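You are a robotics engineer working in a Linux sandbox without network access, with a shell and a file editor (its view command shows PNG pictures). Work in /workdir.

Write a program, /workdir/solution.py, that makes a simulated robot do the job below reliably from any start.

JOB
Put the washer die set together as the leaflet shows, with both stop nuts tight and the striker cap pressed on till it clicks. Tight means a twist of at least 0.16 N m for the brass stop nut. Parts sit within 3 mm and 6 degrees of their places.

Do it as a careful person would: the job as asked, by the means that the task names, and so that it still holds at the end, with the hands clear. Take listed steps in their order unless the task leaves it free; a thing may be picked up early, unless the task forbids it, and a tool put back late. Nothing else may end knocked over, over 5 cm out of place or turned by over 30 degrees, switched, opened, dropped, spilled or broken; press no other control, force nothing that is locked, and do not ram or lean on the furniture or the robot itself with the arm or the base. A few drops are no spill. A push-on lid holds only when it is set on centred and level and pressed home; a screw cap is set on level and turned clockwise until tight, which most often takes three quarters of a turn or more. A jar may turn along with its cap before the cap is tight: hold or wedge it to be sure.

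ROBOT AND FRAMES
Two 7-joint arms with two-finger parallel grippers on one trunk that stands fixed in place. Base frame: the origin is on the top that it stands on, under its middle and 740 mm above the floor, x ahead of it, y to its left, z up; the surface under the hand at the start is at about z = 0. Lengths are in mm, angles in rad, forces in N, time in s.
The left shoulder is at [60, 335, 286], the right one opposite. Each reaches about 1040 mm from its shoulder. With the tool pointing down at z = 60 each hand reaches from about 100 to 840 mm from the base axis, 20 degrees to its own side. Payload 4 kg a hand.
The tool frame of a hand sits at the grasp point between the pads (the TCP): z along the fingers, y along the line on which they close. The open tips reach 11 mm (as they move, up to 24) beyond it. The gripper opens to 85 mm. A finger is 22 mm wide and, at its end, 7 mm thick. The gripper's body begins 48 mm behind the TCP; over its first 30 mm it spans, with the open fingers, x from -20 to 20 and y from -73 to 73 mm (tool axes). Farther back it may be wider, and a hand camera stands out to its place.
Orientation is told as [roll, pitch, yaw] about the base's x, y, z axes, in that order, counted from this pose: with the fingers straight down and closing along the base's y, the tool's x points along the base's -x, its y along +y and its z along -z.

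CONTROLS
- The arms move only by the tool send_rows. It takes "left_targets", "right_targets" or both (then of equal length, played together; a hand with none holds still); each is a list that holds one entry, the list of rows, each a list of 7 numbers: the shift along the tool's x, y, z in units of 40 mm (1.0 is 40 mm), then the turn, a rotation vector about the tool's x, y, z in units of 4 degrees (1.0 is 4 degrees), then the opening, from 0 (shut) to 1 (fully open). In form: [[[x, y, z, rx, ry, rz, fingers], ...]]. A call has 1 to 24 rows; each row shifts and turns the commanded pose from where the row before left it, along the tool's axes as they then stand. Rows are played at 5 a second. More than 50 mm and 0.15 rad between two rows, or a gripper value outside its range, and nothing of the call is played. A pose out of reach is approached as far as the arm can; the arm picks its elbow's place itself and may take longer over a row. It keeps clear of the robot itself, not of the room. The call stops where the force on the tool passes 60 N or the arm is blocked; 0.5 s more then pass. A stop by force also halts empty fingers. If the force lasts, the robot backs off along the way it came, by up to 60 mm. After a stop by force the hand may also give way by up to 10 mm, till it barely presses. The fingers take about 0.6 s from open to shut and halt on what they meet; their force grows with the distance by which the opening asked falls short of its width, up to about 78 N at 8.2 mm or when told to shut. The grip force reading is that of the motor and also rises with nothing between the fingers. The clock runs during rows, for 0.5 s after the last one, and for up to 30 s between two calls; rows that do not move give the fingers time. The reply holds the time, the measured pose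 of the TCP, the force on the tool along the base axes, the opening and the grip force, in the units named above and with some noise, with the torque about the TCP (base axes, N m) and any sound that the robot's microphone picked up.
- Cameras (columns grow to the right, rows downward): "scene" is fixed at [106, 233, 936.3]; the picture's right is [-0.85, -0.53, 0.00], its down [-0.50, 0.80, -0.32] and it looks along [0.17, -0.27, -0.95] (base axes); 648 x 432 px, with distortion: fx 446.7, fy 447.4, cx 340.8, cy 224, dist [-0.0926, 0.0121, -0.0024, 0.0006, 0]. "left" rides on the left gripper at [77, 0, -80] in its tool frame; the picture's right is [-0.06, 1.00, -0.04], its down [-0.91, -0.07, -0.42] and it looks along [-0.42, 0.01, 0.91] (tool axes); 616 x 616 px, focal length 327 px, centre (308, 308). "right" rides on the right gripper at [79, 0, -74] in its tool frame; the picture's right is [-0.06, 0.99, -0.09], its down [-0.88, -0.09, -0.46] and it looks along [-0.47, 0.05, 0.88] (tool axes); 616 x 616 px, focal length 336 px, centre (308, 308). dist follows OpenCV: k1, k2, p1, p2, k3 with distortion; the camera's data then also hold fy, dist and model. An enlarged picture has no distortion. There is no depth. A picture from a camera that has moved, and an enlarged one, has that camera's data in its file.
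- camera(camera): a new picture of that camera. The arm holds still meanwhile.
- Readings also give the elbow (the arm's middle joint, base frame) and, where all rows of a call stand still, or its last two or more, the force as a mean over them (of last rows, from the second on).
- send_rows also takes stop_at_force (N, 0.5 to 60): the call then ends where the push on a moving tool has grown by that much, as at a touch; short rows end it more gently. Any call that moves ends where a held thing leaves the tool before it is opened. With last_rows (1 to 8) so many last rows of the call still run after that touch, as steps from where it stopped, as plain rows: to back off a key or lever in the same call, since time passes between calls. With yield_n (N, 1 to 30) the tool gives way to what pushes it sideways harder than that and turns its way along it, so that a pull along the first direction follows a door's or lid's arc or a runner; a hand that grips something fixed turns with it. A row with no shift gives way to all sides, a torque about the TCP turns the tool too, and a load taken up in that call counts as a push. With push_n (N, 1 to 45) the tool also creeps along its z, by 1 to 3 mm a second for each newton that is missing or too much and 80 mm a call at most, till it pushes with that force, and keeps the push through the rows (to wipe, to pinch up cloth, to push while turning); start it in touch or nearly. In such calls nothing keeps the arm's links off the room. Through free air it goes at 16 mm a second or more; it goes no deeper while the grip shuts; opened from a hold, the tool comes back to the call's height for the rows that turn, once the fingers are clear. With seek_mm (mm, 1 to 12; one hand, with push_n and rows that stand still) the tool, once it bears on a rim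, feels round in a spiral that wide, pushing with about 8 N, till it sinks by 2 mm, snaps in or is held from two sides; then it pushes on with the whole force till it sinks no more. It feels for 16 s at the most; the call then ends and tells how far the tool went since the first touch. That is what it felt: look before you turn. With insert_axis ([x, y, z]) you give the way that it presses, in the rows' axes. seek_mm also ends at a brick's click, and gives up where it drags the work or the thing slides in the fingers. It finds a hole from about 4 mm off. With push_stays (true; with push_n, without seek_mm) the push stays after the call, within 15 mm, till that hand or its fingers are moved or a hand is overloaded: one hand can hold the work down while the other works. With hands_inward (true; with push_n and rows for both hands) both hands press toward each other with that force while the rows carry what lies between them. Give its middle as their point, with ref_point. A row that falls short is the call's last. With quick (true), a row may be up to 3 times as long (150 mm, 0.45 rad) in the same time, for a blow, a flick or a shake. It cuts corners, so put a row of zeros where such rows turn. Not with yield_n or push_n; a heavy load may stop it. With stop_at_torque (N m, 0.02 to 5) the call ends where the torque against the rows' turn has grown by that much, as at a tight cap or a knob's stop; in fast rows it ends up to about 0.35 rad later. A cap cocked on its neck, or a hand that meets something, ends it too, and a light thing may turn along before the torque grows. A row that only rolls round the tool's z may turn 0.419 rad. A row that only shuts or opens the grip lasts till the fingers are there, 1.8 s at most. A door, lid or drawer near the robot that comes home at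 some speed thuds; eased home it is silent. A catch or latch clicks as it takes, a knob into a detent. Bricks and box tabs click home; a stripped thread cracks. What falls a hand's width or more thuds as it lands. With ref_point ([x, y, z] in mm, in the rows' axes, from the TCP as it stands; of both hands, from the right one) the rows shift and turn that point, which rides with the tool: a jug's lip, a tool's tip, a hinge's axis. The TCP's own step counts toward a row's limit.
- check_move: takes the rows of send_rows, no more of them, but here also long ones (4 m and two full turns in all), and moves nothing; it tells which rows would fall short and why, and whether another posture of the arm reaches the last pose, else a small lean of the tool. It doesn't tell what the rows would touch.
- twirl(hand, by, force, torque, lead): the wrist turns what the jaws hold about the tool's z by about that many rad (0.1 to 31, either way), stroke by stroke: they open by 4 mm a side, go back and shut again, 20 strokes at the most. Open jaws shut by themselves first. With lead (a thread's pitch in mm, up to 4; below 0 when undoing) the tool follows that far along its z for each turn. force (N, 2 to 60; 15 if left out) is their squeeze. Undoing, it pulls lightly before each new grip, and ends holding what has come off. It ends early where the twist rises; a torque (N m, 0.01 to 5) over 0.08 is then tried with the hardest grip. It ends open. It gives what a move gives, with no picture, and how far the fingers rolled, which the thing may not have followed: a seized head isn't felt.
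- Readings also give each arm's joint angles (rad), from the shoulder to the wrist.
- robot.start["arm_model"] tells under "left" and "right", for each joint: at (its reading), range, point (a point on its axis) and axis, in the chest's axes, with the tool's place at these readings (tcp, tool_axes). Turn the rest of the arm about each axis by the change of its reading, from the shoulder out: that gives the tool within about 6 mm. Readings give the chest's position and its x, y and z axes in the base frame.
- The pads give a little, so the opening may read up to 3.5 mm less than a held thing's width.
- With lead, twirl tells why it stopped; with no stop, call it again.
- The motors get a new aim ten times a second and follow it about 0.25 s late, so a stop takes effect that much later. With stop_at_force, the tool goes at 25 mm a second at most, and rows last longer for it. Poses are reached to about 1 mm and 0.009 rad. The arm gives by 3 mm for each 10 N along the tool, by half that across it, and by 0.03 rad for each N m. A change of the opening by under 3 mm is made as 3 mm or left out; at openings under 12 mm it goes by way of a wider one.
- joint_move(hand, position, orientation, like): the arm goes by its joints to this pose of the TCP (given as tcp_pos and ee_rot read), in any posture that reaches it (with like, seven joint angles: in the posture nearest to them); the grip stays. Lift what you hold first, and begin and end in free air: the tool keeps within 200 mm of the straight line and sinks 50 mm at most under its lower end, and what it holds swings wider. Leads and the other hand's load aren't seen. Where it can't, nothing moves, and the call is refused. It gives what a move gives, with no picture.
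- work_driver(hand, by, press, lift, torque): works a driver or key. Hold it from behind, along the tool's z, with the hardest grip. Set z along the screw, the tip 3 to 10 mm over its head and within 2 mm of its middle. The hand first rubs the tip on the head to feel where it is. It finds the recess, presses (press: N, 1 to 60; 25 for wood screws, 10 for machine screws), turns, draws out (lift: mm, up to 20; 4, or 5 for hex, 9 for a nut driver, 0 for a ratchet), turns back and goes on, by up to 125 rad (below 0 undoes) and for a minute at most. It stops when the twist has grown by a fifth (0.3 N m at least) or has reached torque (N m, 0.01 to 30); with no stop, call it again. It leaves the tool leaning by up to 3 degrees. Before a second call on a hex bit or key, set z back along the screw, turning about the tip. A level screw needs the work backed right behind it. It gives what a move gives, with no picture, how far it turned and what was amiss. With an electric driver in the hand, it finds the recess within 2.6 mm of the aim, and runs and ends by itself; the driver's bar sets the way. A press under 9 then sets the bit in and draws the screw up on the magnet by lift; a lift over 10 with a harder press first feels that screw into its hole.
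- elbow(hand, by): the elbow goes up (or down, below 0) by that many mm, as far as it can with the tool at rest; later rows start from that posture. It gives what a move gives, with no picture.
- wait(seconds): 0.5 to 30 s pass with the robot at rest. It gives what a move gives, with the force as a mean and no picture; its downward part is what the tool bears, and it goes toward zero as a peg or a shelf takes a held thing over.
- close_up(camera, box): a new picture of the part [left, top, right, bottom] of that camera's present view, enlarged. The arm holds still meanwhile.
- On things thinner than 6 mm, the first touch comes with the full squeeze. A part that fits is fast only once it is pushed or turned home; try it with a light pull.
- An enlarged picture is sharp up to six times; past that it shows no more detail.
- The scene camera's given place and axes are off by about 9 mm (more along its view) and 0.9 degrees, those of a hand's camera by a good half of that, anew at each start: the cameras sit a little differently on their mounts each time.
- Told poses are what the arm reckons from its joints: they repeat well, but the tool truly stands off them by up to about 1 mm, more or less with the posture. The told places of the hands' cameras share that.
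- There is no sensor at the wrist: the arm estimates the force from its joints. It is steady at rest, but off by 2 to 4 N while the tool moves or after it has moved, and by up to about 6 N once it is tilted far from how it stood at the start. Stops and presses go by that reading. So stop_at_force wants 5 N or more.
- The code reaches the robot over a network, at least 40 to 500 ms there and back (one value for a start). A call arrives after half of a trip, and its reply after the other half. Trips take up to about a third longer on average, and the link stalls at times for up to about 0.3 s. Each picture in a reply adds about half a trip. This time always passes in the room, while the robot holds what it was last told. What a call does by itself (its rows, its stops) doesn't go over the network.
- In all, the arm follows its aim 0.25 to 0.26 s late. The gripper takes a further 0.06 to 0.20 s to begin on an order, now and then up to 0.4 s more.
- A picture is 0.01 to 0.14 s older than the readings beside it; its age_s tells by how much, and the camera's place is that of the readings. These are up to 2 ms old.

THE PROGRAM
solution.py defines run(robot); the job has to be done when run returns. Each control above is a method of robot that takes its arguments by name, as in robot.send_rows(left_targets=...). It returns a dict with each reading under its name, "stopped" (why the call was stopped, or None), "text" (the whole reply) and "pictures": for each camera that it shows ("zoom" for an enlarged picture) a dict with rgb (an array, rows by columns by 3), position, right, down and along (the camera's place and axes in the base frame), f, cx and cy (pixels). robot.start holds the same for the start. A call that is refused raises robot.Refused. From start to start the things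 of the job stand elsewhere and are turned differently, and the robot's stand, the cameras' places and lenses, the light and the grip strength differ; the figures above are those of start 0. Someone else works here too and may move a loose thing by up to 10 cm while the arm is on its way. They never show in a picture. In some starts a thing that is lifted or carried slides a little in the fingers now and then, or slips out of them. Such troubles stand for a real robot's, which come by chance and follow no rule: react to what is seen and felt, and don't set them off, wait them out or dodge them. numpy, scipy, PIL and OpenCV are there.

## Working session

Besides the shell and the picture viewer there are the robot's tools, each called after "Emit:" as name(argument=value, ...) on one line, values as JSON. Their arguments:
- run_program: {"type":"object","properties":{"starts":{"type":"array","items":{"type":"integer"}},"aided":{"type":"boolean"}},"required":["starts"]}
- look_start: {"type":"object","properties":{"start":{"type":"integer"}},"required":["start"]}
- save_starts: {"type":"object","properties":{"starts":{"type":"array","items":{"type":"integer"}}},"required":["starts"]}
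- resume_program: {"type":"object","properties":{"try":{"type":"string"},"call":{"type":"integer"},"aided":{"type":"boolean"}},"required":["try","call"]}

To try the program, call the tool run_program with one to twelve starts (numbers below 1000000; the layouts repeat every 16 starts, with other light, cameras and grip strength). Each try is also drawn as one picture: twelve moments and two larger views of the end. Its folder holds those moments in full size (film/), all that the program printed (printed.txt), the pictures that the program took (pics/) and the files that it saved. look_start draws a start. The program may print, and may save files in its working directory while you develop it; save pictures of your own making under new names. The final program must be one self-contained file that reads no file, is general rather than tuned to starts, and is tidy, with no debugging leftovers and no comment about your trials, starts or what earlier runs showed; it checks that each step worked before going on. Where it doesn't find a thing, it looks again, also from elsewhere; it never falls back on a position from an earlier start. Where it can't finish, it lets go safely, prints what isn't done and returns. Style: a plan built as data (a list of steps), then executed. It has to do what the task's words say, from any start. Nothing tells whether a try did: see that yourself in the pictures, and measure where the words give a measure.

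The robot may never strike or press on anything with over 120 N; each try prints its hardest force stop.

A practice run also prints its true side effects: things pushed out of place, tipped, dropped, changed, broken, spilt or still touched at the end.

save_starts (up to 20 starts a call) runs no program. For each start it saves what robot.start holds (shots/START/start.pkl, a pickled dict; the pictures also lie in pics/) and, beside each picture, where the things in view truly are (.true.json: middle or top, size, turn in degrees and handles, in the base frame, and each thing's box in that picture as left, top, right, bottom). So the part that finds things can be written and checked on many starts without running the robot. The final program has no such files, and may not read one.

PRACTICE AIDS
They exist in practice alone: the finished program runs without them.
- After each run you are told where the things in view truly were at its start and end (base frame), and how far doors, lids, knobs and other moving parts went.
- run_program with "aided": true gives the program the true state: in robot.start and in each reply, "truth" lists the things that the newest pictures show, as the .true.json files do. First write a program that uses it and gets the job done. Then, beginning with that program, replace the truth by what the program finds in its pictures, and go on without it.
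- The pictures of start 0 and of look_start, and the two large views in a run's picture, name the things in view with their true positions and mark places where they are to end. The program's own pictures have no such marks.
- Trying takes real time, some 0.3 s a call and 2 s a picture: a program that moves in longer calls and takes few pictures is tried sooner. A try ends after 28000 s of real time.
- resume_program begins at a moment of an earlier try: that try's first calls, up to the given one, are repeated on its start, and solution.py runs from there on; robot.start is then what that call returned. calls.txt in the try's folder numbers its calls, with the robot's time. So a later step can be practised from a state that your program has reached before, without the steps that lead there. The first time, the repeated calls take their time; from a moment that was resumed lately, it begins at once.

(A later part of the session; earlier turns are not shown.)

```bash
cd /workdir && cat src/5_grasps.py src/6_bench.py
```

```text
# ---------------------------------------------------------------- choosing grasps

PAD_HALF_WIDTH, PAD_OVERSHOOT = 11.0, 7.0
STANDOFF, MOST_COST = 45.0, 20.0

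# grasp is the tool's pose in the part's frame; source and target are poses of the part.
Move = namedtuple("Move", "cost hand grasp width opening source target")


def grasps_for(kind, most_pitch):
    """Ways to hold a part, as (cost, tool pose in the part's frame, width), cheapest first."""
    result, pitches = [], np.radians(range(-most_pitch, most_pitch + 1, 15))
    for rank, band in enumerate(kind.bands):
        depths = [depth for depth in (20, 13, 11, 9, 6.5) if depth <= band.high - band.low + 3]
        for pitch, depth in itertools.product(pitches, depths):
            cos, sin = np.cos(pitch), np.sin(pitch)
            cover = 1 / max(abs(cos) / PAD_OVERSHOOT, abs(sin) / PAD_HALF_WIDTH)
            height = band.high - depth + cover if cos > -0.1 else band.low + depth - cover
            grasp = pose(spin(band.yaw * Z) @ spin(pitch * Y) @ FINGERS_DOWN, height * Z)
            grasp = grasp @ shift((PAD_OVERSHOOT - tip_reach(band.width)) * Z)
            result.append((2 * rank + 1.5 * abs(pitch) + 12 / depth, grasp, band.width))
    return sorted(result, key=lambda item: item[0])


def end_grasps(kind):
    """Ways to hold a round part, that lies on its side, by its two ends."""
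    length = np.ptp(kind.shape.points[:, 2])
    grasp = pose(spin(np.pi / 2 * X)) @ shift((2 - tip_reach(length)) * Z)
    return [(6, grasp, length)] if kind.round else []


def crowding(hand, gap, tool, obstacles):
    """A cost for how near the hand comes to the obstacles; inf where it may touch them."""
    cost = 0.0
    for shape, least, ample in zip(hand.lens.hand_shapes(gap), (1.2, 5), (3, 20)):
        room = clearance(shape, tool, obstacles, ample)
        if room < least:
            return np.inf
        cost += ((ample - room) / (ample - least)) ** 2
    return cost


def handiest(hand, places, grasp, gaps, obstacles, limit=MOST_COST):
    """Of the poses of a part, the one where a grasp costs least, as (cost, pose)."""
    tools = places @ grasp
    lean = np.arccos(np.clip(-tools[:, 2, 2], -1, 1))
    best = limit, None
    places, tools, lean = places[lean < 1.2], tools[lean < 1.2], lean[lean < 1.2]
    if len(tools):
        costs = hand.strain(tools) + hand.strain(shift(130 * Z) @ tools) + 2 * lean ** 2
        for index in np.argsort(costs):
            cost, tool = costs[index], tools[index]
            for gap, back in (gaps[0], 0), (gaps[1], 0), (gaps[1], 20), (gaps[1], STANDOFF):
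                if cost < best[0]:
                    cost += 0.5 * crowding(hand, gap, tool @ shift(-back * Z), obstacles)
            if cost < best[0]:
                best = cost, places[index]
    return best


def plan_move(hands, kind, placed, goals, obstacles, grasps):
    """The cheapest way to take a part from where it is to one of the goals, or None."""
    sources = kind.likenesses(placed)
    targets = np.vstack([kind.likenesses(goal) for goal in goals])
    hands = sorted(hands, key=lambda hand: norm(hand.shoulder - placed[:3, 3]))
    best = None
    for (cost, grasp, width), hand in itertools.product(grasps, hands):
        cost += 0.7 * hands.index(hand) + max(0, -hand.side * placed[1, 3] / 200) ** 2
        for spare, extra in (18, 0), (9, 1), (5, 3):
            gaps = width, min(width + spare, FULL_GAP)
            limit = (best.cost if best else MOST_COST) - cost - extra
            if limit < 0 or crowding(hand, width + 4, grasp, [(kind.shape, np.eye(4))]) == np.inf:
                continue
            taking, source = handiest(hand, sources, grasp, gaps, obstacles, limit)
            if source is not None:
                leaving, target = handiest(hand, targets, grasp, gaps, obstacles, limit - taking)
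                if target is not None:
                    best = Move(cost + extra + taking + leaving, hand, grasp, *gaps, source, target)
    return best


# ---------------------------------------------------------------- knowing the workplace

SLIDING = (5, 5, 0.01, 1e-4, 1e-4, 0.05)        # the slack of a thing that stays on its floor
FLAT_TOPS = {SHOE: SHOE_TOP, HOLDER: 24, BRIDGE: 12, PLATE: 8}


@dataclass(eq=False)
class Part:
    kind: Kind
    placed: np.ndarray


class Bench:
    """Where things are, and the looking that finds it out."""

    def __init__(self, robot):
        self.robot = robot
        self.hands = [Hand(robot, name) for name in ("left", "right")]
        self.board = self.shoe = self.leaflet = None
        self.fitted = {}        # seat: the part's pose in the shoe's frame
        self.fastened = set()
        self.loose = []
        self.dropped = {}       # kind: where such a part last left the fingers

    def call(self, hand):
        """Makes room for a hand by parking the other one."""
        for other in self.hands:
            if other is not hand:
                other.park()
        return hand

    def clear_hands(self):
        for hand in self.hands:
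            hand.withdraw()

    def assembly(self, shoe):
        fitted = [(seat.kind.shape, shoe @ placed) for seat, placed in self.fitted.items()]
        return [(SHOE, shoe), *fitted]

    def things(self, but=None):
        loose = [(part.kind.shape, part.placed) for part in self.loose if part is not but]
        return [(HOLDER, self.board), *self.assembly(self.shoe), *loose]

    def obstacles(self, but=None):
        fixed = [(GROUND, self.board), (LEAFLET_STAND, self.leaflet), (ROBOT_BODY, np.eye(4))]
        return fixed + self.things(but)

    def overview(self, hand, turn):
        """Pictures of the hand's half of the table; each turn takes them from other places."""
        views = []
        for x, y, yaw in (370, 280, 0.3), (340, 30, 0.0):
            x, y = x + 35 * np.sin(2 * turn), y + 60 * np.sin(turn)
            rotation = spin(hand.side * yaw * Z) @ spin(0.15 * Y) @ FINGERS_DOWN
            self.call(hand).swing_to(pose(rotation, (x, hand.side * y, 380)))
            views.append(hand.look())
        return views

    def search_shoe(self, views, height):
        chart = Chart(views, self.board[:2, 3] - (250, 350), self.board[:2, 3] + (250, 350), 2.5)
        found = chart.search(SHOE, level_stances(range(-180, 0, 2), [height]), "steel")
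        return found[0][1]

    def calibrate_hand(self, hand, turn):
        """Calibrates a hand's camera on the board and the shoe. Gives its overview and the shoe."""
        lens = hand.lens
        lens.correction = np.eye(4)
        views = self.overview(hand, turn)
        find_pads(lens, views)
        stances = level_stances(np.arange(-120, -59, 1.5), (-10, 0, 10, 20, 30))
        _, board = Chart(views, (0, -550), (750, 550), 5).search(BOARD, stances)[0]
        self.board, = calibrate(lens, views, [(BOARD, board)], (6, 4, 2, 1))
        things = [(BOARD, self.board), (SHOE, self.search_shoe(views, self.board[2, 3]))]
        self.board, shoe = calibrate(lens, views, things, (2, 1, 0.5))
        near = []
        for yaw, height in (0.5, 300), (2.0, 210), (3.5, 210):
            above = pose(spin(hand.side * yaw * Z) @ FINGERS_DOWN, shoe[:3, 3] + height * Z)
            hand.swing_to(hand.raised(SWING_HEIGHT, above))
            hand.go(above)
            near.append(hand.look(carry(shoe, SHOE.points)))
        shoe, = calibrate(lens, views + near, [(SHOE, shoe)], (2, 1.2, 0.7, 0.4, 0.25))
        if fit(SHOE, shoe, near, (0.4,), SLIDING)[1] < SURE:
            raise Setback("the die shoe was not found")
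        return views, shoe

    def find_fixtures(self, turn):
        """Finds the board, the shoe and the leaflet. Gives the overview that it took."""
        (left, first), (right, second) = (self.calibrate_hand(hand, turn) for hand in self.hands)
        if apart(first, second) > 6:
            raise Setback("the hands disagree on where the die shoe is")
        views = left + right
        self.shoe = pose(second[:3, :3], (first[:3, 3] + second[:3, 3]) / 2)
        self.board[2, 3] = self.shoe[2, 3]
        self.board, _ = fit(BOARD, self.board, views, (3, 2, 1), SLIDING)
        stances = level_stances(range(-130, -49), [self.board[2, 3] - BOARD_THICKNESS + 1],
                                spin(LEAFLET_SLOPE * X))
        _, leaflet = Chart(views, (300, -550), (800, 550), 3).search(LEAFLET, stances, "steel")[0]
        self.leaflet, _ = fit(LEAFLET, leaflet, views, (3, 2, 1), (3, 0.01))
        return views

    def follow_shoe(self, views):
        """Measures the shoe anew, with all that is fitted to it. Tells whether it was there."""
        shoe, share = fit(Group(self.assembly(np.eye(4))), self.shoe, views, slack=SLIDING)
        if share > LIKELY:
            self.shoe = shoe
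        return share > LIKELY

    def recover_shoe(self, views):
        """Finds the shoe in an overview, in case it has been moved."""
        whole, (x, y, z) = Group(self.assembly(np.eye(4))), self.shoe[:3, 3]
        chart = Chart(views, (x - 220, y - 220), (x + 220, y + 220), 2.5)
        _, found = chart.search(whole, level_stances(range(-90, 90, 2), [z], self.shoe[:3, :3]))[0]
        _, self.shoe = best_of(fit(whole, guess, views, (3, 2, 1), SLIDING)[::-1]
                               for guess in (self.shoe, found))

    def nearest_hand(self, place):
        return self.call(min(self.hands, key=lambda hand: norm(hand.shoulder - place)))

    def close_views(self, centre, span, screens):
        """Enlarged pictures of a place from two sides."""
        hand, views = self.nearest_hand(centre), []
        for side in SIDES:
            x, y = centre[0] + 60 + 30 * side, centre[1] + 90 * side * hand.side
            reached = np.clip(x, 300, 500)
            rotation = spin(0.3 * hand.side * Z) @ spin((0.15 + (reached - x) / 500) * Y)
            hand.swing_to(pose(rotation @ FINGERS_DOWN, (reached, y, SWING_HEIGHT)))
            views.append(hand.look(centre + span * np.array([X, -X, Y, -Y]), 0, screens))
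        return views

    def floors(self, place=None, span=0):
        """The heights that a part may rest on: table, board, and flat things near a place."""
        heights = [self.shoe[2, 3] - BOARD_THICKNESS, self.shoe[2, 3]]
        for shape, placed in self.things() if span else ():
            if shape in FLAT_TOPS:
                x, y, _ = carry(inverse(placed), place)
                if shape.distance(np.array([x, y, FLAT_TOPS[shape]])) < span:
                    heights.append(placed[2, 3] + FLAT_TOPS[shape])
        return heights

    def inspect(self, part, doubt=18):
        """Has a close look round the place where a part may be. Gives the best (merit, pose)."""
        centre, span = part.placed[:3, 3], part.kind.shape.radius + doubt
        views = self.close_views(centre, span, self.things(part))
        return locate(part.kind, part.placed, span, views, self.floors(centre, doubt),
                      self.obstacles(part))

    def enlist(self, kind, found, least):
        self.loose += [Part(kind, placed) for merit, placed in found if merit > least]

    def confirm(self, kind, places, count):
        """Inspects (pose, doubt) places until count parts are sure. Keeps the best as loose parts."""
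        found = []
        for guess, doubt in places:
            sure = [placed for merit, placed in found if merit > SURE]
            if len(sure) < count and all(apart(guess, placed) > 25 for placed in sure):
                found = sift(kind, [*found, self.inspect(Part(kind, guess), doubt)])
        self.enlist(kind, found[:count], LIKELY)

    def survey(self, seats, turn):
        """Finds the parts that these seats wait for. In later turns it takes nothing on trust."""
        if self.leaflet is None:
            views = self.find_fixtures(turn)
        else:
            views = [view for hand in self.hands for view in self.overview(hand, turn)]
            self.recover_shoe(views)
        middle, half = self.board[1, 3], min(480 + 70 * turn, 660)
        chart = Chart(views, (40, middle - half), (660, middle + half), 2,
                      [(BOARD, self.board), (LEAFLET, self.leaflet)])
        self.loose, wanted, leads = [], Counter(seat.kind for seat in seats), {}
        for kind in sorted(wanted, key=lambda kind: (TINTS.index(kind.tint), -kind.shape.radius)):
            for thing in (LEAFLET, self.leaflet), *self.things():
                chart.occupy(*thing)
            leads[kind] = sightings(kind, wanted[kind], chart, views, self.floors(), self.obstacles())
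            self.enlist(kind, leads[kind][:wanted[kind]], LIKELY)
        for kind, found in leads.items():
            self.loose = [part for part in self.loose if part.kind is not kind]
            rivals = [merit + 0.15 for merit, _ in found[wanted[kind]:]]
            self.enlist(kind, found, max([SURE if turn < 2 else 1, *rivals]))
            plain = len(self.parts(kind))
            places = [(merit, (placed, 25)) for merit, placed in found[plain:4]]
            places += self.hiding_places([seat for seat in seats if seat.kind is kind])
            self.confirm(kind, [place for _, place in ranked(places)], wanted[kind] - plain)

    def hiding_places(self, seats):
        """Where an overview may miss the part for these seats, as (likelihood, (pose, doubt))."""
        if seats[0].kind in self.dropped:
            x, y, _ = self.dropped[seats[0].kind]
            yield 0.2, (shift((x, y, self.shoe[2, 3] + 20)), 60)
        for seat in seats:
            yield 0.19, (self.shoe @ seat.pose(seat.proud), 18)
        for side in SIDES:
            yield 0.15, (self.shoe @ shift((45 * side, 0, 50)), 50)
        yield 0.1, (self.board @ shift(HOLDER.middle), 40)

    def parts(self, kind):
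        return [part for part in self.loose if part.kind is kind]

    def free_spots(self, part):
        """Three roomy places, on the board or the table, to set a part down."""
        grid = np.array([(x, y, 0) for x in range(-390, 391, 15) for y in range(-105, 106, 15)])
        edge = np.maximum(np.abs(grid[:, 0]) - SLAB.high[0], np.abs(grid[:, 1]) - SLAB.high[1])
        grid[edge > 0, 2] = -BOARD_THICKNESS
        spots = carry(self.board, grid[np.abs(edge) > part.kind.shape.radius + 5])
        room = np.min([shape.distance(carry(inverse(placed), spots + 15 * Z))
                       for shape, placed in self.obstacles(part) if shape is not GROUND], 0)
        worth = np.minimum(room, 110) - 0.1 * norm(spots - part.placed[:3, 3])
        chosen = []
        for _ in range(3):
            chosen.append(spots[np.argmax(worth)])
            worth[norm(spots - chosen[-1]) < 100] = -np.inf
        return chosen
```

```bash
cd /workdir && cat src/7_job.py
```

```text
# ---------------------------------------------------------------- handling parts

SQUEEZE = 9.0                                   # how far under a part's width the fingers are sent
IN_FINGERS = (2, 0.3, 2, 0.02, 0.1, 0.02)       # the slack of a part held across its y axis
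IN_SEAT = (0.5, 0.5, 2, 0.01, 0.01, 0.01)


@dataclass(frozen=True, eq=False)
class Seat:
    """A part's place in the die set."""
    kind: Kind
    x: float                # of the part's middle, in the shoe's frame
    z: float
    travel: float           # the way down from where the part first meets the assembly
    pitch: int              # how many degrees the fingers may stand off the part's axis
    proud: float = 0.0      # how far above its place the part rests until it is fastened

    def pose(self, raised=0.0):
        return shift((self.x, 0, self.z + raised))

    def holds(self, placed, proud):
        """Tells whether a part, by its pose in the shoe's frame, is seated or at most proud above."""
        x, y, z = placed[:3, 3] - self.pose()[:3, 3]
        square = tilt_of(placed) < 0.1 and (self.kind.round or abs(placed[1, 0]) < 0.1)
        return square and np.hypot(x, y) < 3 and -3 < z < proud + 3


class Load:
    """A part on its way, from the grasp to the release."""

    def __init__(self, bench, part, move):
        self.bench, self.part, self.move = bench, part, move
        self.hand, self.kind, self.grasp = bench.call(move.hand), part.kind, move.grasp

    @property
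    def placed(self):
        return self.hand.tool @ inverse(self.grasp)

    def check_grip(self):
        if abs(self.hand.gap - self.move.width) > 4:
            raise Setback(f"the fingers do not hold the {self.kind.name}")

    def take(self):
        hand, kind, move = self.hand, self.kind, self.move
        hand.opening, hand.sounds = move.opening, ""
        hand.approach(move.source @ self.grasp @ shift(-STANDOFF * Z))
        view = hand.look(carry(move.source, kind.shape.points), 12, self.bench.things(self.part))
        merit, source = measure(kind, move.source, [view], slack=(1.5, 0.02))
        if merit < LIKELY or apart(source, move.source) > 4:
            raise Setback(f"the {kind.name} is not where it was")
        eye, seen = view.frame[:3, 3], source[:3, 3]
        position = eye + (seen - eye) * norm(move.source[:3, 3] - eye) / norm(seen - eye)
        tool = pose(move.source[:3, :3], position) @ self.grasp
        hand.go(tool @ shift(-30 * Z))
        if hand.feel(tool, 10, stride=3) and apart(hand.tool, tool) > 2:
            raise Setback(f"the fingers met something on their way to the {kind.name}")
        hand.grip(move.width - SQUEEZE)
        if abs(hand.gap - move.width) > 4:
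            hand.grip(move.opening)
            raise Setback(f"the fingers missed the {kind.name}")

    def bring_to(self, target):
        """Carries the part to a pose, no higher than it takes to clear what is on the way."""
        hand, tool = self.hand, target @ self.grasp
        hang = max((place @ self.grasp)[2, 3] - self.kind.shape.lowest(place)
                   for place in (self.placed, target))
        height = self.bench.shoe[2, 3] + 135 + hang
        hand.go(hand.raised(min(height, hand.aim[2, 3] + 30)), stride=10)
        way = hand.raised(height), hand.raised(height, tool), tool
        if hand.can_go(*way):
            hand.go(*way, stride=25)
        else:
            hand.swing_to(hand.raised(SWING_HEIGHT, tool))
            hand.go(tool, stride=25)
        self.check_grip()

    def look_at(self):
        """Measures how the part sits in the fingers, where it may have slid or turned."""
        view, expected = self.hand.look(carry(self.placed, self.kind.shape.points), 12), self.placed
        merit, placed = measure(self.kind, expected, [view], slack=IN_FINGERS)
        if merit < SURE + 0.1:
            guesses = [view.tool @ nudge((x, 0, z, 0, pitch, 0)) @ inverse(self.grasp)
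                       for x in (-6, 0, 6) for z in (-5, 0, 5, 10) for pitch in (-0.3, 0, 0.3)]
            _, guess = best_of(measure(self.kind, guess, [view], reaches=(3, 1.5, 0.8),
                                       slack=IN_FINGERS) for guess in guesses)
            merit, placed = best_of([(merit + 0.03, placed),
                                     measure(self.kind, guess, [view], slack=IN_FINGERS)])
        if merit < LIKELY:
            raise Setback(f"the {self.kind.name} cannot be made out in the fingers")
        self.grasp = inverse(placed) @ view.tool

    def line_up(self, seat, place):
        """Brings the part just above its way into the seat. Gives the tool's pose at the seat."""
        bench, hand, shape = self.bench, self.hand, self.kind.shape
        hover = shift(max(seat.travel + 15, 40) * Z) @ bench.shoe @ place
        if shape.radius > POST_X:       # a long part would hide the shoe from the camera
            hover = hover @ shift(-np.sign(hover[0, 1]) * shape.radius * Y)
        self.bring_to(hover)
        if not bench.follow_shoe([hand.look(carry(bench.shoe, SHOE.points), 10,
                                            [(shape, self.placed)])]):
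            raise Setback("the die shoe is not where it was")
        self.look_at()
        seated = bench.shoe @ place @ self.grasp
        ends, rest = (clearance(piece, seated, bench.obstacles(self.part))
                      for piece in hand.lens.hand_shapes(self.move.width))
        if ends < -0.5 or rest < 2:
            raise Setback(f"the {self.kind.name} has slid too far in the fingers")
        hand.go(shift((seat.travel + 15) * Z) @ seated, shift((seat.travel + 5) * Z) @ seated,
                stride=12)
        return seated

    def lower(self, tool, force, beyond):
        """Goes down by touch until the part bears. Gives how far the tool stays above its pose."""
        self.hand.feel(shift(-beyond * Z) @ tool, force, stride=2.5)
        self.check_grip()
        return self.hand.tool[2, 3] - tool[2, 3]

    def enter(self, seat):
        """Lowers the part into its seat. Where it catches, it is lifted and lined up anew."""
        place = inverse(self.bench.shoe) @ self.move.target
        for again in False, True, True:
            seated = self.line_up(seat, place)
            short = self.lower(seated, 12, beyond=2)
            if short > seat.proud + 2.5:
                if again:
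                    down = -self.hand.aim[2, :3]
                    self.hand.hold_still(4, push_n=10, seek_mm=5, insert_axis=down.tolist())
                    seated[:2, 3] = self.hand.tool[:2, 3]
                short = self.lower(seated, 30 if short < seat.travel - 3 else 12, beyond=10)
            if short < seat.proud + 2.5:
                return
        raise Setback(f"the {self.kind.name} catches {short:.0f} mm above its seat")

    def set_down(self, target):
        self.bring_to(shift(25 * Z) @ target)
        self.lower(target @ self.grasp, 7, beyond=8)

    def release(self):
        self.hand.let_go(self.move.opening)
        self.hand.go(self.hand.aim @ shift(-STANDOFF * Z), stride=15)

    def deliver(self, seat=None):
        """Takes the part to its seat or to the move's target; failing that, back where it lay."""
        self.take()
        try:
            self.enter(seat) if seat else self.set_down(self.move.target)
        except Setback:
            if self.hand.holding:
                self.set_down(self.move.source)
                self.release()
            else:
                self.bench.dropped[self.kind] = self.placed[:3, 3]
            raise
        self.release()


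def hover_over(hand, kind, placed, grasp, gaps, obstacles):
    """Brings an empty hand above a part. Gives the tool's pose at the part."""
    _, place = handiest(hand, kind.likenesses(placed), grasp, gaps, obstacles)
    if place is None:
        raise Setback(f"the fingers cannot get at the {kind.name}")
    hand.opening = gaps[1]
    hand.approach(place @ grasp @ shift(-STANDOFF * Z))
    return place @ grasp


def drag_clear(bench, part):
    """Draws a hemmed-in part toward more room, with the finger tips pressed lightly on its top."""
    kind, obstacles = part.kind, bench.obstacles(part)
    others = [thing for thing in obstacles if thing[0] is not GROUND]

    def worth(way):
        if any(clearance(kind.shape, shift(share * way + 3 * Z) @ part.placed, obstacles) < -1.5
               for share in (0.33, 0.67, 1)):
            return -np.inf
        return clearance(kind.shape, shift(way) @ part.placed, others, 30) - 0.1 * norm(way)

    way = max((spin(turn * np.pi / 8 * Z) @ X * length for turn in range(16) for length in (25, 45)),
              key=worth)
    heading = np.arctan2(part.placed[1, 0], part.placed[0, 0])
    top = pose(spin(heading * Z), part.placed[:3, 3])
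    top[2, 3] = carry(part.placed, kind.shape.points)[:, 2].max()
    hand = bench.nearest_hand(top[:3, 3])
    tool = hover_over(hand, kind, top, pose(FINGERS_DOWN, tip_reach(14) * Z), (14, 14), obstacles)
    if hand.feel(shift(-15 * Z) @ tool, 7, stride=2.5):
        hand.feel(shift(way) @ hand.aim, 25, stride=3)
    hand.go(shift(STANDOFF * Z) @ hand.aim, stride=15)
    part.placed = shift(0.7 * way) @ part.placed


def relocate(bench, part):
    """Sets a part down where there is room: upright, else on its side, else upside down."""
    kind, spots = part.kind, bench.free_spots(part)
    grasps = grasps_for(kind, 180) + end_grasps(kind)
    for tilt in 0, np.pi / 2, np.pi:
        on_side = tilt == np.pi / 2
        axes = [X, Y] if on_side and not kind.round else [X]
        yaws = np.arange(8) * np.pi / 4 if on_side or not kind.round else [0]
        rotations = [spin(yaw * Z) @ spin(tilt * axis) for axis in axes for yaw in yaws]
        goals = [pose(rotation, spot - kind.shape.lowest(pose(rotation)) * Z)
                 for rotation in rotations for spot in spots]
        move = plan_move(bench.hands, kind, part.placed, goals, bench.obstacles(part), grasps)
        if move:
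            Load(bench, part, move).deliver()
            part.placed = move.target
            return
    drag_clear(bench, part)


def check_seat(bench, hand, seat, proud):
    """Looks whether a part is in its seat, or at most proud above it, and notes the answer."""
    kind, expected = seat.kind, seat.pose(proud)
    bench.fitted.pop(seat, None)
    screens = bench.things()
    view = hand.look(carry(bench.shoe @ expected, kind.shape.points), 15, screens)
    merit, placed = measure(kind, bench.shoe @ expected, [view], slack=IN_SEAT)
    if merit < LIKELY or not seat.holds(inverse(bench.shoe) @ kind.righted(placed), proud):
        raise Setback(f"the {kind.name} is not to be seen in its seat")
    bench.fitted[seat] = expected


# ---------------------------------------------------------------- the steps

THREAD_PITCH, RUNNING_TWIST, TIGHT_TWIST, PRESS_FORCE = 1.25, 0.08, 0.4, 45


def fit_part(bench, seat):
    """Fetches a part, by way of a better place if it lies awkwardly, and seats it."""
    kind, goal = seat.kind, bench.shoe @ seat.pose()
    if not bench.parts(kind):
        raise Setback(f"no {kind.name} was found")
    part = min(bench.parts(kind), key=lambda part: apart(part.placed, goal))
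    for _ in range(4):
        merit, placed = bench.inspect(part)
        if merit < LIKELY:
            raise Setback(f"the {kind.name} is not where it was")
        part.placed = placed
        if seat.holds(inverse(bench.shoe) @ placed, seat.proud):
            bench.loose.remove(part)
            bench.fitted[seat] = seat.pose(seat.proud)
            return
        move = plan_move(bench.hands, kind, placed, [goal], bench.obstacles(part),
                         grasps_for(kind, seat.pitch))
        if move:
            Load(bench, part, move).deliver(seat)
            bench.loose.remove(part)
            check_seat(bench, move.hand, seat, seat.proud)
            return
        relocate(bench, part)
    raise Setback(f"the {kind.name} still lies awkwardly")


def reach_seated(bench, seat, grasp, gaps):
    """Brings the nearer hand above a seated part. Gives the hand and its pose at the part."""
    placed = bench.shoe @ bench.fitted[seat]
    hand = bench.call(min(bench.hands, key=lambda hand: apart(hand.tool, placed)))
    obstacles = [thing for thing in bench.obstacles() if thing[0] is not seat.kind.shape]
    return hand, hover_over(hand, seat.kind, placed, grasp, gaps, obstacles)


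def screw_tight(bench, seat):
    """Runs a nut lightly down its stud, turns it tight, and sees that it is down."""
    _, grasp, width = grasps_for(seat.kind, 0)[0]
    hand, _ = reach_seated(bench, seat, grasp, (width, width + 18))
    raised, twist = seat.proud, RUNNING_TWIST
    for _ in range(8):
        middle = (bench.shoe @ seat.pose(raised) @ grasp)[:3, 3]
        upright = spin(swing(hand.aim[:3, 2], -Z)) @ hand.aim[:3, :3]
        if hand.feel(pose(upright, middle), 10):
            raise Setback("the fingers met something on their way to the nut")
        hand.twirl(by=31, force=20, torque=twist, lead=THREAD_PITCH)
        raised = max(0, raised - hand.reply["fingers rolled"] * THREAD_PITCH / (2 * np.pi))
        if hand.reply["stopped"]:
            if hand.tighten(width - SQUEEZE, TIGHT_TWIST):
                break
            twist = min(2 * twist, TIGHT_TWIST)
    else:
        del bench.fitted[seat]
        raise Setback("the nut does not come tight")
    hand.go(shift(STANDOFF * Z) @ hand.aim, stride=15)
    check_seat(bench, hand, seat, 0)
    bench.fastened.add(seat)


def press_home(bench, seat):
    """Presses on the cap with the shut fingers, listens for the click and sees that it is down."""
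    grasp = pose(FINGERS_DOWN, (seat.kind.shape.points[:, 2].max() + tip_reach(0)) * Z)
    hand, tool = reach_seated(bench, seat, grasp, (0, 0))
    if hand.feel(shift(-10 * Z) @ tool, 7, stride=3):
        hand.hold_still(15, push_n=PRESS_FORCE)
    hand.go(shift(STANDOFF * Z) @ tool, stride=10)
    hand.grip(FULL_GAP)
    check_seat(bench, hand, seat, 0)
    if "snap" not in hand.sounds and "click" not in hand.sounds:
        raise Setback("the cap has not clicked")
    bench.fastened.add(seat)


@dataclass(frozen=True)
class Step:
    words: str
    action: Callable
    seat: Seat

    def is_done(self, bench):
        return self.seat in (bench.fitted if self.action is fit_part else bench.fastened)


RING_SEAT = Seat(DIE_RING, 0, 25, travel=10, pitch=30)
BRIDGE_SEAT = Seat(STRIPPER, 0, 36, travel=30, pitch=30)
SPRING_SEATS = [Seat(DIE_SPRING, side * POST_X, 54, travel=93, pitch=60) for side in SIDES]
PLATE_SEAT = Seat(PUNCH_PLATE, 0, 92, travel=33, pitch=30)
NUT_SEATS = [Seat(STOP_NUT, side * POST_X, 109.5, travel=16, pitch=30, proud=8) for side in SIDES]
PUNCH_SEAT = Seat(BLANKING_PUNCH, 0, 80, travel=56, pitch=45)
CAP_SEAT = Seat(STRIKER_CAP, 0, 119, travel=8, pitch=30, proud=2)

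PLAN = [
    Step("lay the die ring in the shoe", fit_part, RING_SEAT),
    Step("set the stripper bridge on its dowels", fit_part, BRIDGE_SEAT),
    Step("slip the first spring on its post", fit_part, SPRING_SEATS[0]),
    Step("slip the second spring on its post", fit_part, SPRING_SEATS[1]),
    Step("slide the punch plate on the posts", fit_part, PLATE_SEAT),
    Step("set the first stop nut on its stud", fit_part, NUT_SEATS[0]),
    Step("screw the first stop nut tight", screw_tight, NUT_SEATS[0]),
    Step("set the second stop nut on its stud", fit_part, NUT_SEATS[1]),
    Step("screw the second stop nut tight", screw_tight, NUT_SEATS[1]),
    Step("put the punch through the plate", fit_part, PUNCH_SEAT),
    Step("set the striker cap on the punch", fit_part, CAP_SEAT),
    Step("press the striker cap home", press_home, CAP_SEAT),
]
TRIES = 8


def run(robot):
    """Works through the plan. After a setback it clears the hands, looks round and tries anew."""
    bench, setbacks = Bench(robot), Counter()
    steps, turn = PLAN, 0
    while steps and setbacks[steps[0]] < TRIES:
        step = steps[0]
        try:
            if turn or bench.leaflet is None:
                bench.survey([due.seat for due in steps if due.action is fit_part], turn)
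            step.action(bench, step.seat)
            turn = 0
        except (Setback, robot.Refused) as setback:
            print(f"{step.words}: {setback}")
            setbacks[step] += 1
            turn = setbacks[step]
            bench.clear_hands()
        steps = [step for step in PLAN if not step.is_done(bench)]
    bench.clear_hands()
    if steps:
        print("Not done: " + "; ".join(step.words for step in steps))
    else:
        print("The die set is together.")
```

```bash
cd /workdir && cat src/1_geometry.py
```

```text
"""Puts the washer die set together.

Every part has a solid model. Parts are found by matching the edges of these models in the hand
cameras' pictures, and are measured again before a grasp, in the fingers and in their seats.
Lengths are in mm, angles in rad; a pose is a 4 x 4 matrix.
"""
import itertools
from collections import Counter, namedtuple
from collections.abc import Callable
from dataclasses import dataclass

import cv2
import numpy as np
from scipy.spatial import ConvexHull
from scipy.spatial.distance import cdist
from scipy.spatial.transform import Rotation

# ---------------------------------------------------------------- poses

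X, Y, Z = np.eye(3)
FINGERS_DOWN = np.diag([-1.0, 1.0, -1.0])


def pose(rotation=np.eye(3), position=(0, 0, 0)):
    result = np.eye(4)
    result[:3, :3], result[:3, 3] = rotation, position
    return result


def inverse(frame):
    return pose(frame[:3, :3].T, -frame[:3, :3].T @ frame[:3, 3])


def carry(frame, points):
    return points @ frame[:3, :3].T + frame[:3, 3]


def shift(vector):
    return pose(position=vector)


def spin(vector):
    return cv2.Rodrigues(np.asarray(vector, float))[0]


def spin_of(rotation):
    return Rotation.from_matrix(rotation).as_rotvec()


def norm(vectors):
    return np.linalg.norm(vectors, axis=-1)


def unit(vectors):
    return vectors / np.maximum(norm(vectors), 1e-9)[..., None]


def swing(start, end):
    """The shortest rotation vector that takes one direction to another."""
    axis = np.cross(start, end)
    return (unit(axis) if norm(axis) > 1e-9 else X) * np.arctan2(norm(axis), start @ end)


def tilt_of(frame):
    return np.arccos(np.clip(frame[2, 2], -1, 1))


def apart(first, second):
    return norm(first[:3, 3] - second[:3, 3])


def spread(low, high, step):
    """The middles of equal pieces, none longer than step, between low and high."""
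    count = max(1, int(np.ceil(abs(high - low) / step)))
    return low + (np.arange(count) + 0.5) * (high - low) / count


# ---------------------------------------------------------------- solid models

class Box:
    def __init__(self, x, y, z):
        self.low, self.high = np.sort([x, y, z]).T.astype(float)

    def distance(self, points):
        out = np.maximum(self.low - points, points - self.high)
        x, y, z = out[..., 0], out[..., 1], out[..., 2]
        outside = np.sqrt(np.maximum(x, 0) ** 2 + np.maximum(y, 0) ** 2 + np.maximum(z, 0) ** 2)
        return outside + np.minimum(np.maximum(np.maximum(x, y), z), 0)

    def creases(self, step):
        for axis, direction in enumerate(np.eye(3)):
            values = list(zip(self.low, self.high))
            values[axis] = spread(*values[axis], step)
            for point in itertools.product(*values):
                yield point, direction

    def flanks(self, step):
        return ()


class Round:
    """A turned body about an upright axis at (x, y); its profile is (radius, height) pairs."""

    def __init__(self, *profile, x=0.0, y=0.0):
        self.profile, self.x, self.y = profile, x, y
        self.radii, self.heights = np.array(profile, float).T

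    def distance(self, points):
        height = points[..., 2]
        side = np.sqrt((points[..., 0] - self.x) ** 2 + (points[..., 1] - self.y) ** 2)
        side -= np.interp(height, self.heights, self.radii)
        end = np.maximum(self.heights[0] - height, height - self.heights[-1])
        outside = np.sqrt(np.maximum(side, 0) ** 2 + np.maximum(end, 0) ** 2)
        return outside + np.minimum(np.maximum(side, end), 0)

    def creases(self, step):
        for radius, height in self.profile:
            for angle in spread(0, 2 * np.pi, min(step / radius, 0.4)):
                cos, sin = np.cos(angle), np.sin(angle)
                yield (self.x + radius * cos, self.y + radius * sin, height), (-sin, cos, 0)

    def flanks(self, step):
        for (radius, low), (next_radius, high) in itertools.pairwise(self.profile):
            if radius == next_radius:
                for height in spread(low, high, step):
                    yield self.x, self.y, height, radius


class Shape:
    """Solids less cuts, with sample points along their edges, and their seams if those show."""

    def __init__(self, solids, cuts=(), step=2.5, seams=False):
        self.solids, self.cuts = solids, cuts
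        samples = np.array([crease for body in (*solids, *cuts) for crease in body.creases(step)])
        points, tangents = samples[:, 0], samples[:, 1]
        sharp = self.is_sharp(points, tangents) | seams
        self.points, self.tangents = points[sharp], tangents[sharp]
        self.flanks = np.reshape([flank for body in solids for flank in body.flanks(step)], (-1, 4))
        hoops = [point for x, y, height, radius in self.flanks[::3]
                 for point, _ in Round((radius, height), x=x, y=y).creases(3 * step)]
        low, high = self.points.min(0), self.points.max(0)
        scatter = np.random.default_rng(0).uniform(low, high, (600, 3))
        self.flesh = scatter[self.distance(scatter) < -1.5][:40]
        self.probes = np.vstack([self.points, self.flesh, *hoops])
        self.middle = (low + high) / 2
        self.radius = norm(self.points - self.middle).max()
        self.ray = np.r_[0.8, 1.6, spread(2, 2 * self.radius, max(2.5, self.radius / 20))]

    def distance(self, points):
        result = np.min([body.distance(points) for body in self.solids], 0)
        for body in self.cuts:
            result = np.maximum(result, -body.distance(points))
        return result

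    def is_sharp(self, points, tangents):
        """Tells true edges from seams that lie in a face, inside the shape or in the air."""
        first = unit(np.cross(tangents, (0.31, 0.53, 0.79)))
        second = np.cross(tangents, first)
        inside = sum(self.distance(points + 0.1 * (np.cos(a) * first + np.sin(a) * second)) < 0
                     for a in np.arange(32) * np.pi / 16)
        return (inside > 1) & (inside < 31) & (np.abs(inside - 16) > 1)

    def edges(self, eye):
        """Points and tangents of the creases and outlines that can be seen from eye."""
        centres, radii = self.flanks[:, :3], self.flanks[:, 3:]
        toward = (eye - centres) * (1, 1, 0)
        cos = radii / np.maximum(norm(toward), 1e-6)[:, None]
        beside = cos[:, 0] < 1
        centres, radii, cos, toward = centres[beside], radii[beside], cos[beside], toward[beside]
        middles = centres + radii * cos * unit(toward)
        across = radii * np.sqrt(1 - cos ** 2) * np.cross(Z, unit(toward))
        points = np.vstack([self.points, middles + across, middles - across])
        tangents = np.vstack([self.tangents, np.tile(Z, (2 * len(middles), 1))])
        rays = points[:, None] + unit(eye - points)[:, None] * self.ray[:, None]
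        seen = self.distance(rays).min(1) > -0.05
        return points[seen], tangents[seen]

    def lowest(self, placed):
        return carry(placed, self.points)[:, 2].min()


def unhidden(points, eye, things):
    """Tells which points can be seen from eye, past (shape, pose) things."""
    rays = points[:, None] + (eye - points)[:, None] * np.linspace(0.1, 0.9, 70)[:, None] ** 2
    blocked = np.zeros(rays.shape[:2], bool)
    for shape, placed in things:
        local = carry(inverse(placed), rays)
        near = norm(local - shape.middle) < shape.radius
        blocked[near] |= shape.distance(local[near]) < -0.5
    return ~blocked.any(1)


class Group:
    """(shape, pose) members that are seen as one rigid thing."""

    def __init__(self, members):
        self.members = members
        self.points = np.vstack([carry(placed, shape.points) for shape, placed in members])

    def edges(self, eye):
        found = []
        for index, (shape, placed) in enumerate(self.members):
            points, tangents = shape.edges(carry(inverse(placed), eye))
            points = carry(placed, points)
            seen = unhidden(points, eye, self.members[:index] + self.members[index + 1:])
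            found.append(np.c_[points, tangents @ placed[:3, :3].T][seen])
        return np.hsplit(np.vstack(found), 2)


def nearings(shape, placed, obstacles, enough):
    """Yields probes of a shape and of (shape, pose) obstacles, and their distances to each other."""
    for other, there in obstacles:
        relative = inverse(there) @ placed
        if norm(carry(relative, shape.middle) - other.middle) > shape.radius + other.radius + enough:
            continue
        for one, frame, two, back in (shape, relative, other, there), \
                                     (other, inverse(relative), shape, placed):
            points = carry(frame, one.probes)
            points = points[norm(points - two.middle) < two.radius + enough]
            if len(points):
                yield carry(back, points), two.distance(points)


def clearance(shape, placed, obstacles, enough=15.0):
    """The least distance, up to enough, between a shape and (shape, pose) obstacles."""
    return min([enough, *(gaps.min() for _, gaps in nearings(shape, placed, obstacles, enough))])


def balanced(shape, placed, obstacles, give):
    """Tells whether a thing touches obstacles, to within give, on all sides of its middle."""
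    touches = [points[gaps < give] for points, gaps in nearings(shape, placed, obstacles, give)]
    spokes = np.vstack([np.zeros((0, 3)), *touches])[:, :2] - placed[:2, 3]
    bearings = spread(0, 2 * np.pi, 0.4)
    return len(spokes) > 0 and (spokes @ [np.cos(bearings), np.sin(bearings)]).max(0).min() > -1


SIDES = (-1, 1)
POST_X, DOWEL_X, SHOE_TOP = 60.0, 30.0, 23.5

# Loose parts have their origin in their middle; the shoe has it under its middle.
SHOE = Shape(
    [Box((-85, 85), (-45, 45), (0, SHOE_TOP)),
     *(Round((8, SHOE_TOP), (8, 97), (6, 99.5), x=side * POST_X) for side in SIDES),
     *(Round((3.9, 99.5), (3.9, 114.8), (2.9, 116.3), x=side * POST_X) for side in SIDES),
     *(Round((3, SHOE_TOP), (3, 52.5), (1.8, 54), x=side * DOWEL_X) for side in SIDES)],
    [Round((20.3, 13.5), (20.3, SHOE_TOP))], step=4)
RING = Shape([Round((18.5, -11), (20, -9.5), (20, 9.5), (18.5, 11))],
             [Round((11.4, -11), (11.4, 11))])
BRIDGE = Shape(
    [Box((-38, 38), (-22, 22), (-12, 12))],
    [Box((-22, 22), (-22, 22), (-12, 2)), Round((11.6, 2), (11.6, 12)),
     *(Round((3.5, -12), (3.5, 12), x=side * DOWEL_X) for side in SIDES)], step=3)
END_DISCS = (-29.8, -26.8, 26.8, 29.8)
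SPRING = Shape([Round(*((14.3, z) for z in END_DISCS))], [Round(*((9.3, z) for z in END_DISCS))],
               seams=True)
SPRING.flanks = SPRING.flanks[1::3]     # a coil has little of a straight outline
PLATE = Shape(
    [Box((-82, 82), (-24, 24), (-8, 8))],
    [Round((11.6, -8), (11.6, 8)),
     *(Round((8.6, -8), (8.6, 8), x=side * POST_X) for side in SIDES)], step=4)
NUT = Shape([Round((8.5, -9), (8.5, -3)), Round((14.4, -3), (14.4, 9))],
            [Round((5.5, -9), (4.3, -7.7), (4.3, 7.7), (5.5, 9))])
PUNCH = Shape([Round((9.5, -36), (11, -34), (11, 20)), Round((15, 20), (15, 34.8), (13.9, 36))])
CAP = Shape([Round((19.4, -11), (19.4, 6), (15, 11))], [Round((15.4, -11), (15.4, -3))])
PART_SHAPES = RING, BRIDGE, SPRING, PLATE, NUT, PUNCH, CAP

# The board has its origin in the middle of its top, the leaflet in the middle of its foot.
BOARD_THICKNESS, LEAFLET_SLOPE = 12.0, np.radians(60)
SLAB = Box((-270, 270), (-130, 130), (-BOARD_THICKNESS, 0))
HOLDER = Shape([Box((126, 174), (48, 96), (0, 24))], [Round((11.6, 2), (11.6, 24), x=150, y=72)], 4)
BOARD = Shape([SLAB, *HOLDER.solids], HOLDER.cuts, step=6)
GROUND = Shape([SLAB, Box((-900, 900), (-700, 700), (-200, -BOARD_THICKNESS))], step=60)
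LEAFLET = Shape([Box((-210, 210), (0, 305), (-2, 0))], step=8)
LEAFLET_STAND = Shape([Box((-210, 210), (0, 305), (-25, 0))], step=8)
ROBOT_BODY = Shape([Round((20, 0), (20, 900)), Box((-60, 70), (-50, 50), (0, 110)),
                    *(Round((50, 0), (50, 340), x=60, y=side * 330) for side in SIDES),
                    *(Box((5, 115), (side * 275, side * 385), (-20, 2)) for side in SIDES)], step=10)


def tip_reach(gap):
    """How far the finger tips stand beyond the TCP at an opening."""
    return np.sqrt(57 ** 2 - (gap / 2 - 6.2) ** 2) - 32.8


def hand_shapes(gap, camera):
    """The finger ends at an opening, and the rest of the hand up to the wrist, in the tool's frame."""
    pad, tip, knuckle = gap / 2, tip_reach(gap), 62 + gap / 8
    x, y, z = camera

    def pair(width, inner, outer, back, front):
        return [Box((-width, width), (side * inner, side * outer), (back, front)) for side in SIDES]

    ends = pair(11, pad, pad + 7, tip - 39, tip) + pair(8, pad + 7, pad + 12, tip - 45, tip - 6)
    rest = [*pair(15, pad, pad + 30, tip - 58, tip - 39),
            *pair(20, 0.6 * pad, pad + 38, -50, tip - 52),
            Box((-20, 20), (-knuckle, knuckle), (-100, -48)),
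            Box((-54, -30), (-18, 18), (-124, -80)),
            Box((x - 20, x + 18), (y - 18, y + 18), (z - 38, z + 3)),
            Box((30, x), (-15, 15), (-125, -98)),
            Box((0, 80), (-66, 66), (-175, -130)),
            Round((48, -360), (48, -220), (38, -170), (38, -96))]
    return Shape(ends, step=4), Shape(rest, step=8)


def pad_outline(gap):
    """Points and tangents along the pads' edges that the hand's camera sees, in the tool's frame."""
    pad, tip = gap / 2, tip_reach(gap)
    lines = [((-11, pad, tip - 30), (-11, pad, tip - 5)),
             ((-7, pad, tip), (7, pad, tip)),
             ((9.9, pad + 1.5, tip - 1.8), (9.9, pad + 6.5, tip - 1.8)),
             ((11, pad + 1.5, tip - 5), (11, pad + 1.5, tip - 36)),
             ((11, pad + 7.3, tip - 5), (11, pad + 7.3, tip - 36)),
             ((11, pad + 2, tip - 37.5), (11, pad + 6.5, tip - 37.5))]
    ends = np.array([np.multiply(line, (1, side, 1)) for side in SIDES for line in lines])
    points = np.linspace(ends[:, 0], ends[:, 1], 10).reshape(-1, 3)
    return points, np.tile(unit(ends[:, 1] - ends[:, 0]), (10, 1))


# Where the pads may bear on a part: its width there, between two heights, and the hand's yaw.
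Band = namedtuple("Band", "width low high yaw", defaults=[0.0])


@dataclass(frozen=True, eq=False)
class Kind:
    """A kind of loose part."""
    name: str
    shape: Shape
    tint: str
    bands: list
    round: bool = True
    reversible: bool = False

    def righted(self, placed):
        """The pose with its upper end up, and level if it is so within what can be measured."""
        if self.reversible and placed[2, 2] < 0:
            placed = placed @ pose(spin(np.pi * X))
        lean = swing(placed[:3, 2], Z if placed[2, 2] > 0 else -Z)
        if norm(lean) * self.shape.radius < 2.5:
            placed = pose(spin(lean) @ placed[:3, :3], placed[:3, 3])
        return placed

    def likenesses(self, placed):
        """The poses in which the part looks just as it does in this one."""
        yaws = np.arange(0, 2 * np.pi - 0.01, np.pi / 12 if self.round else np.pi)
        if self.round:
            yaws += np.arctan2(placed[2, 1], placed[2, 0] + 1e-3)
        return placed @ [pose(spin(yaw * Z) @ spin(roll * X))
                         for roll in (0, np.pi)[:1 + self.reversible] for yaw in yaws]


DIE_RING = Kind("die ring", RING, "dark", [Band(39.5, -9.5, 9.5)], reversible=True)
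STRIPPER = Kind("stripper bridge", BRIDGE, "yellow", [Band(44, 2, 12), Band(76, -12, 12, np.pi / 2)],
                round=False)
DIE_SPRING = Kind("die spring", SPRING, "blue", [Band(29, -30, 30)], reversible=True)
PUNCH_PLATE = Kind("punch plate", PLATE, "steel", [Band(48, -8, 8)], round=False, reversible=True)
STOP_NUT = Kind("stop nut", NUT, "yellow", [Band(30, -3, 9)])
BLANKING_PUNCH = Kind("blanking punch", PUNCH, "mirror", [Band(30, 20, 35), Band(22, -34, 12)])
STRIKER_CAP = Kind("striker cap", CAP, "red", [Band(39, -11, 6)])
```

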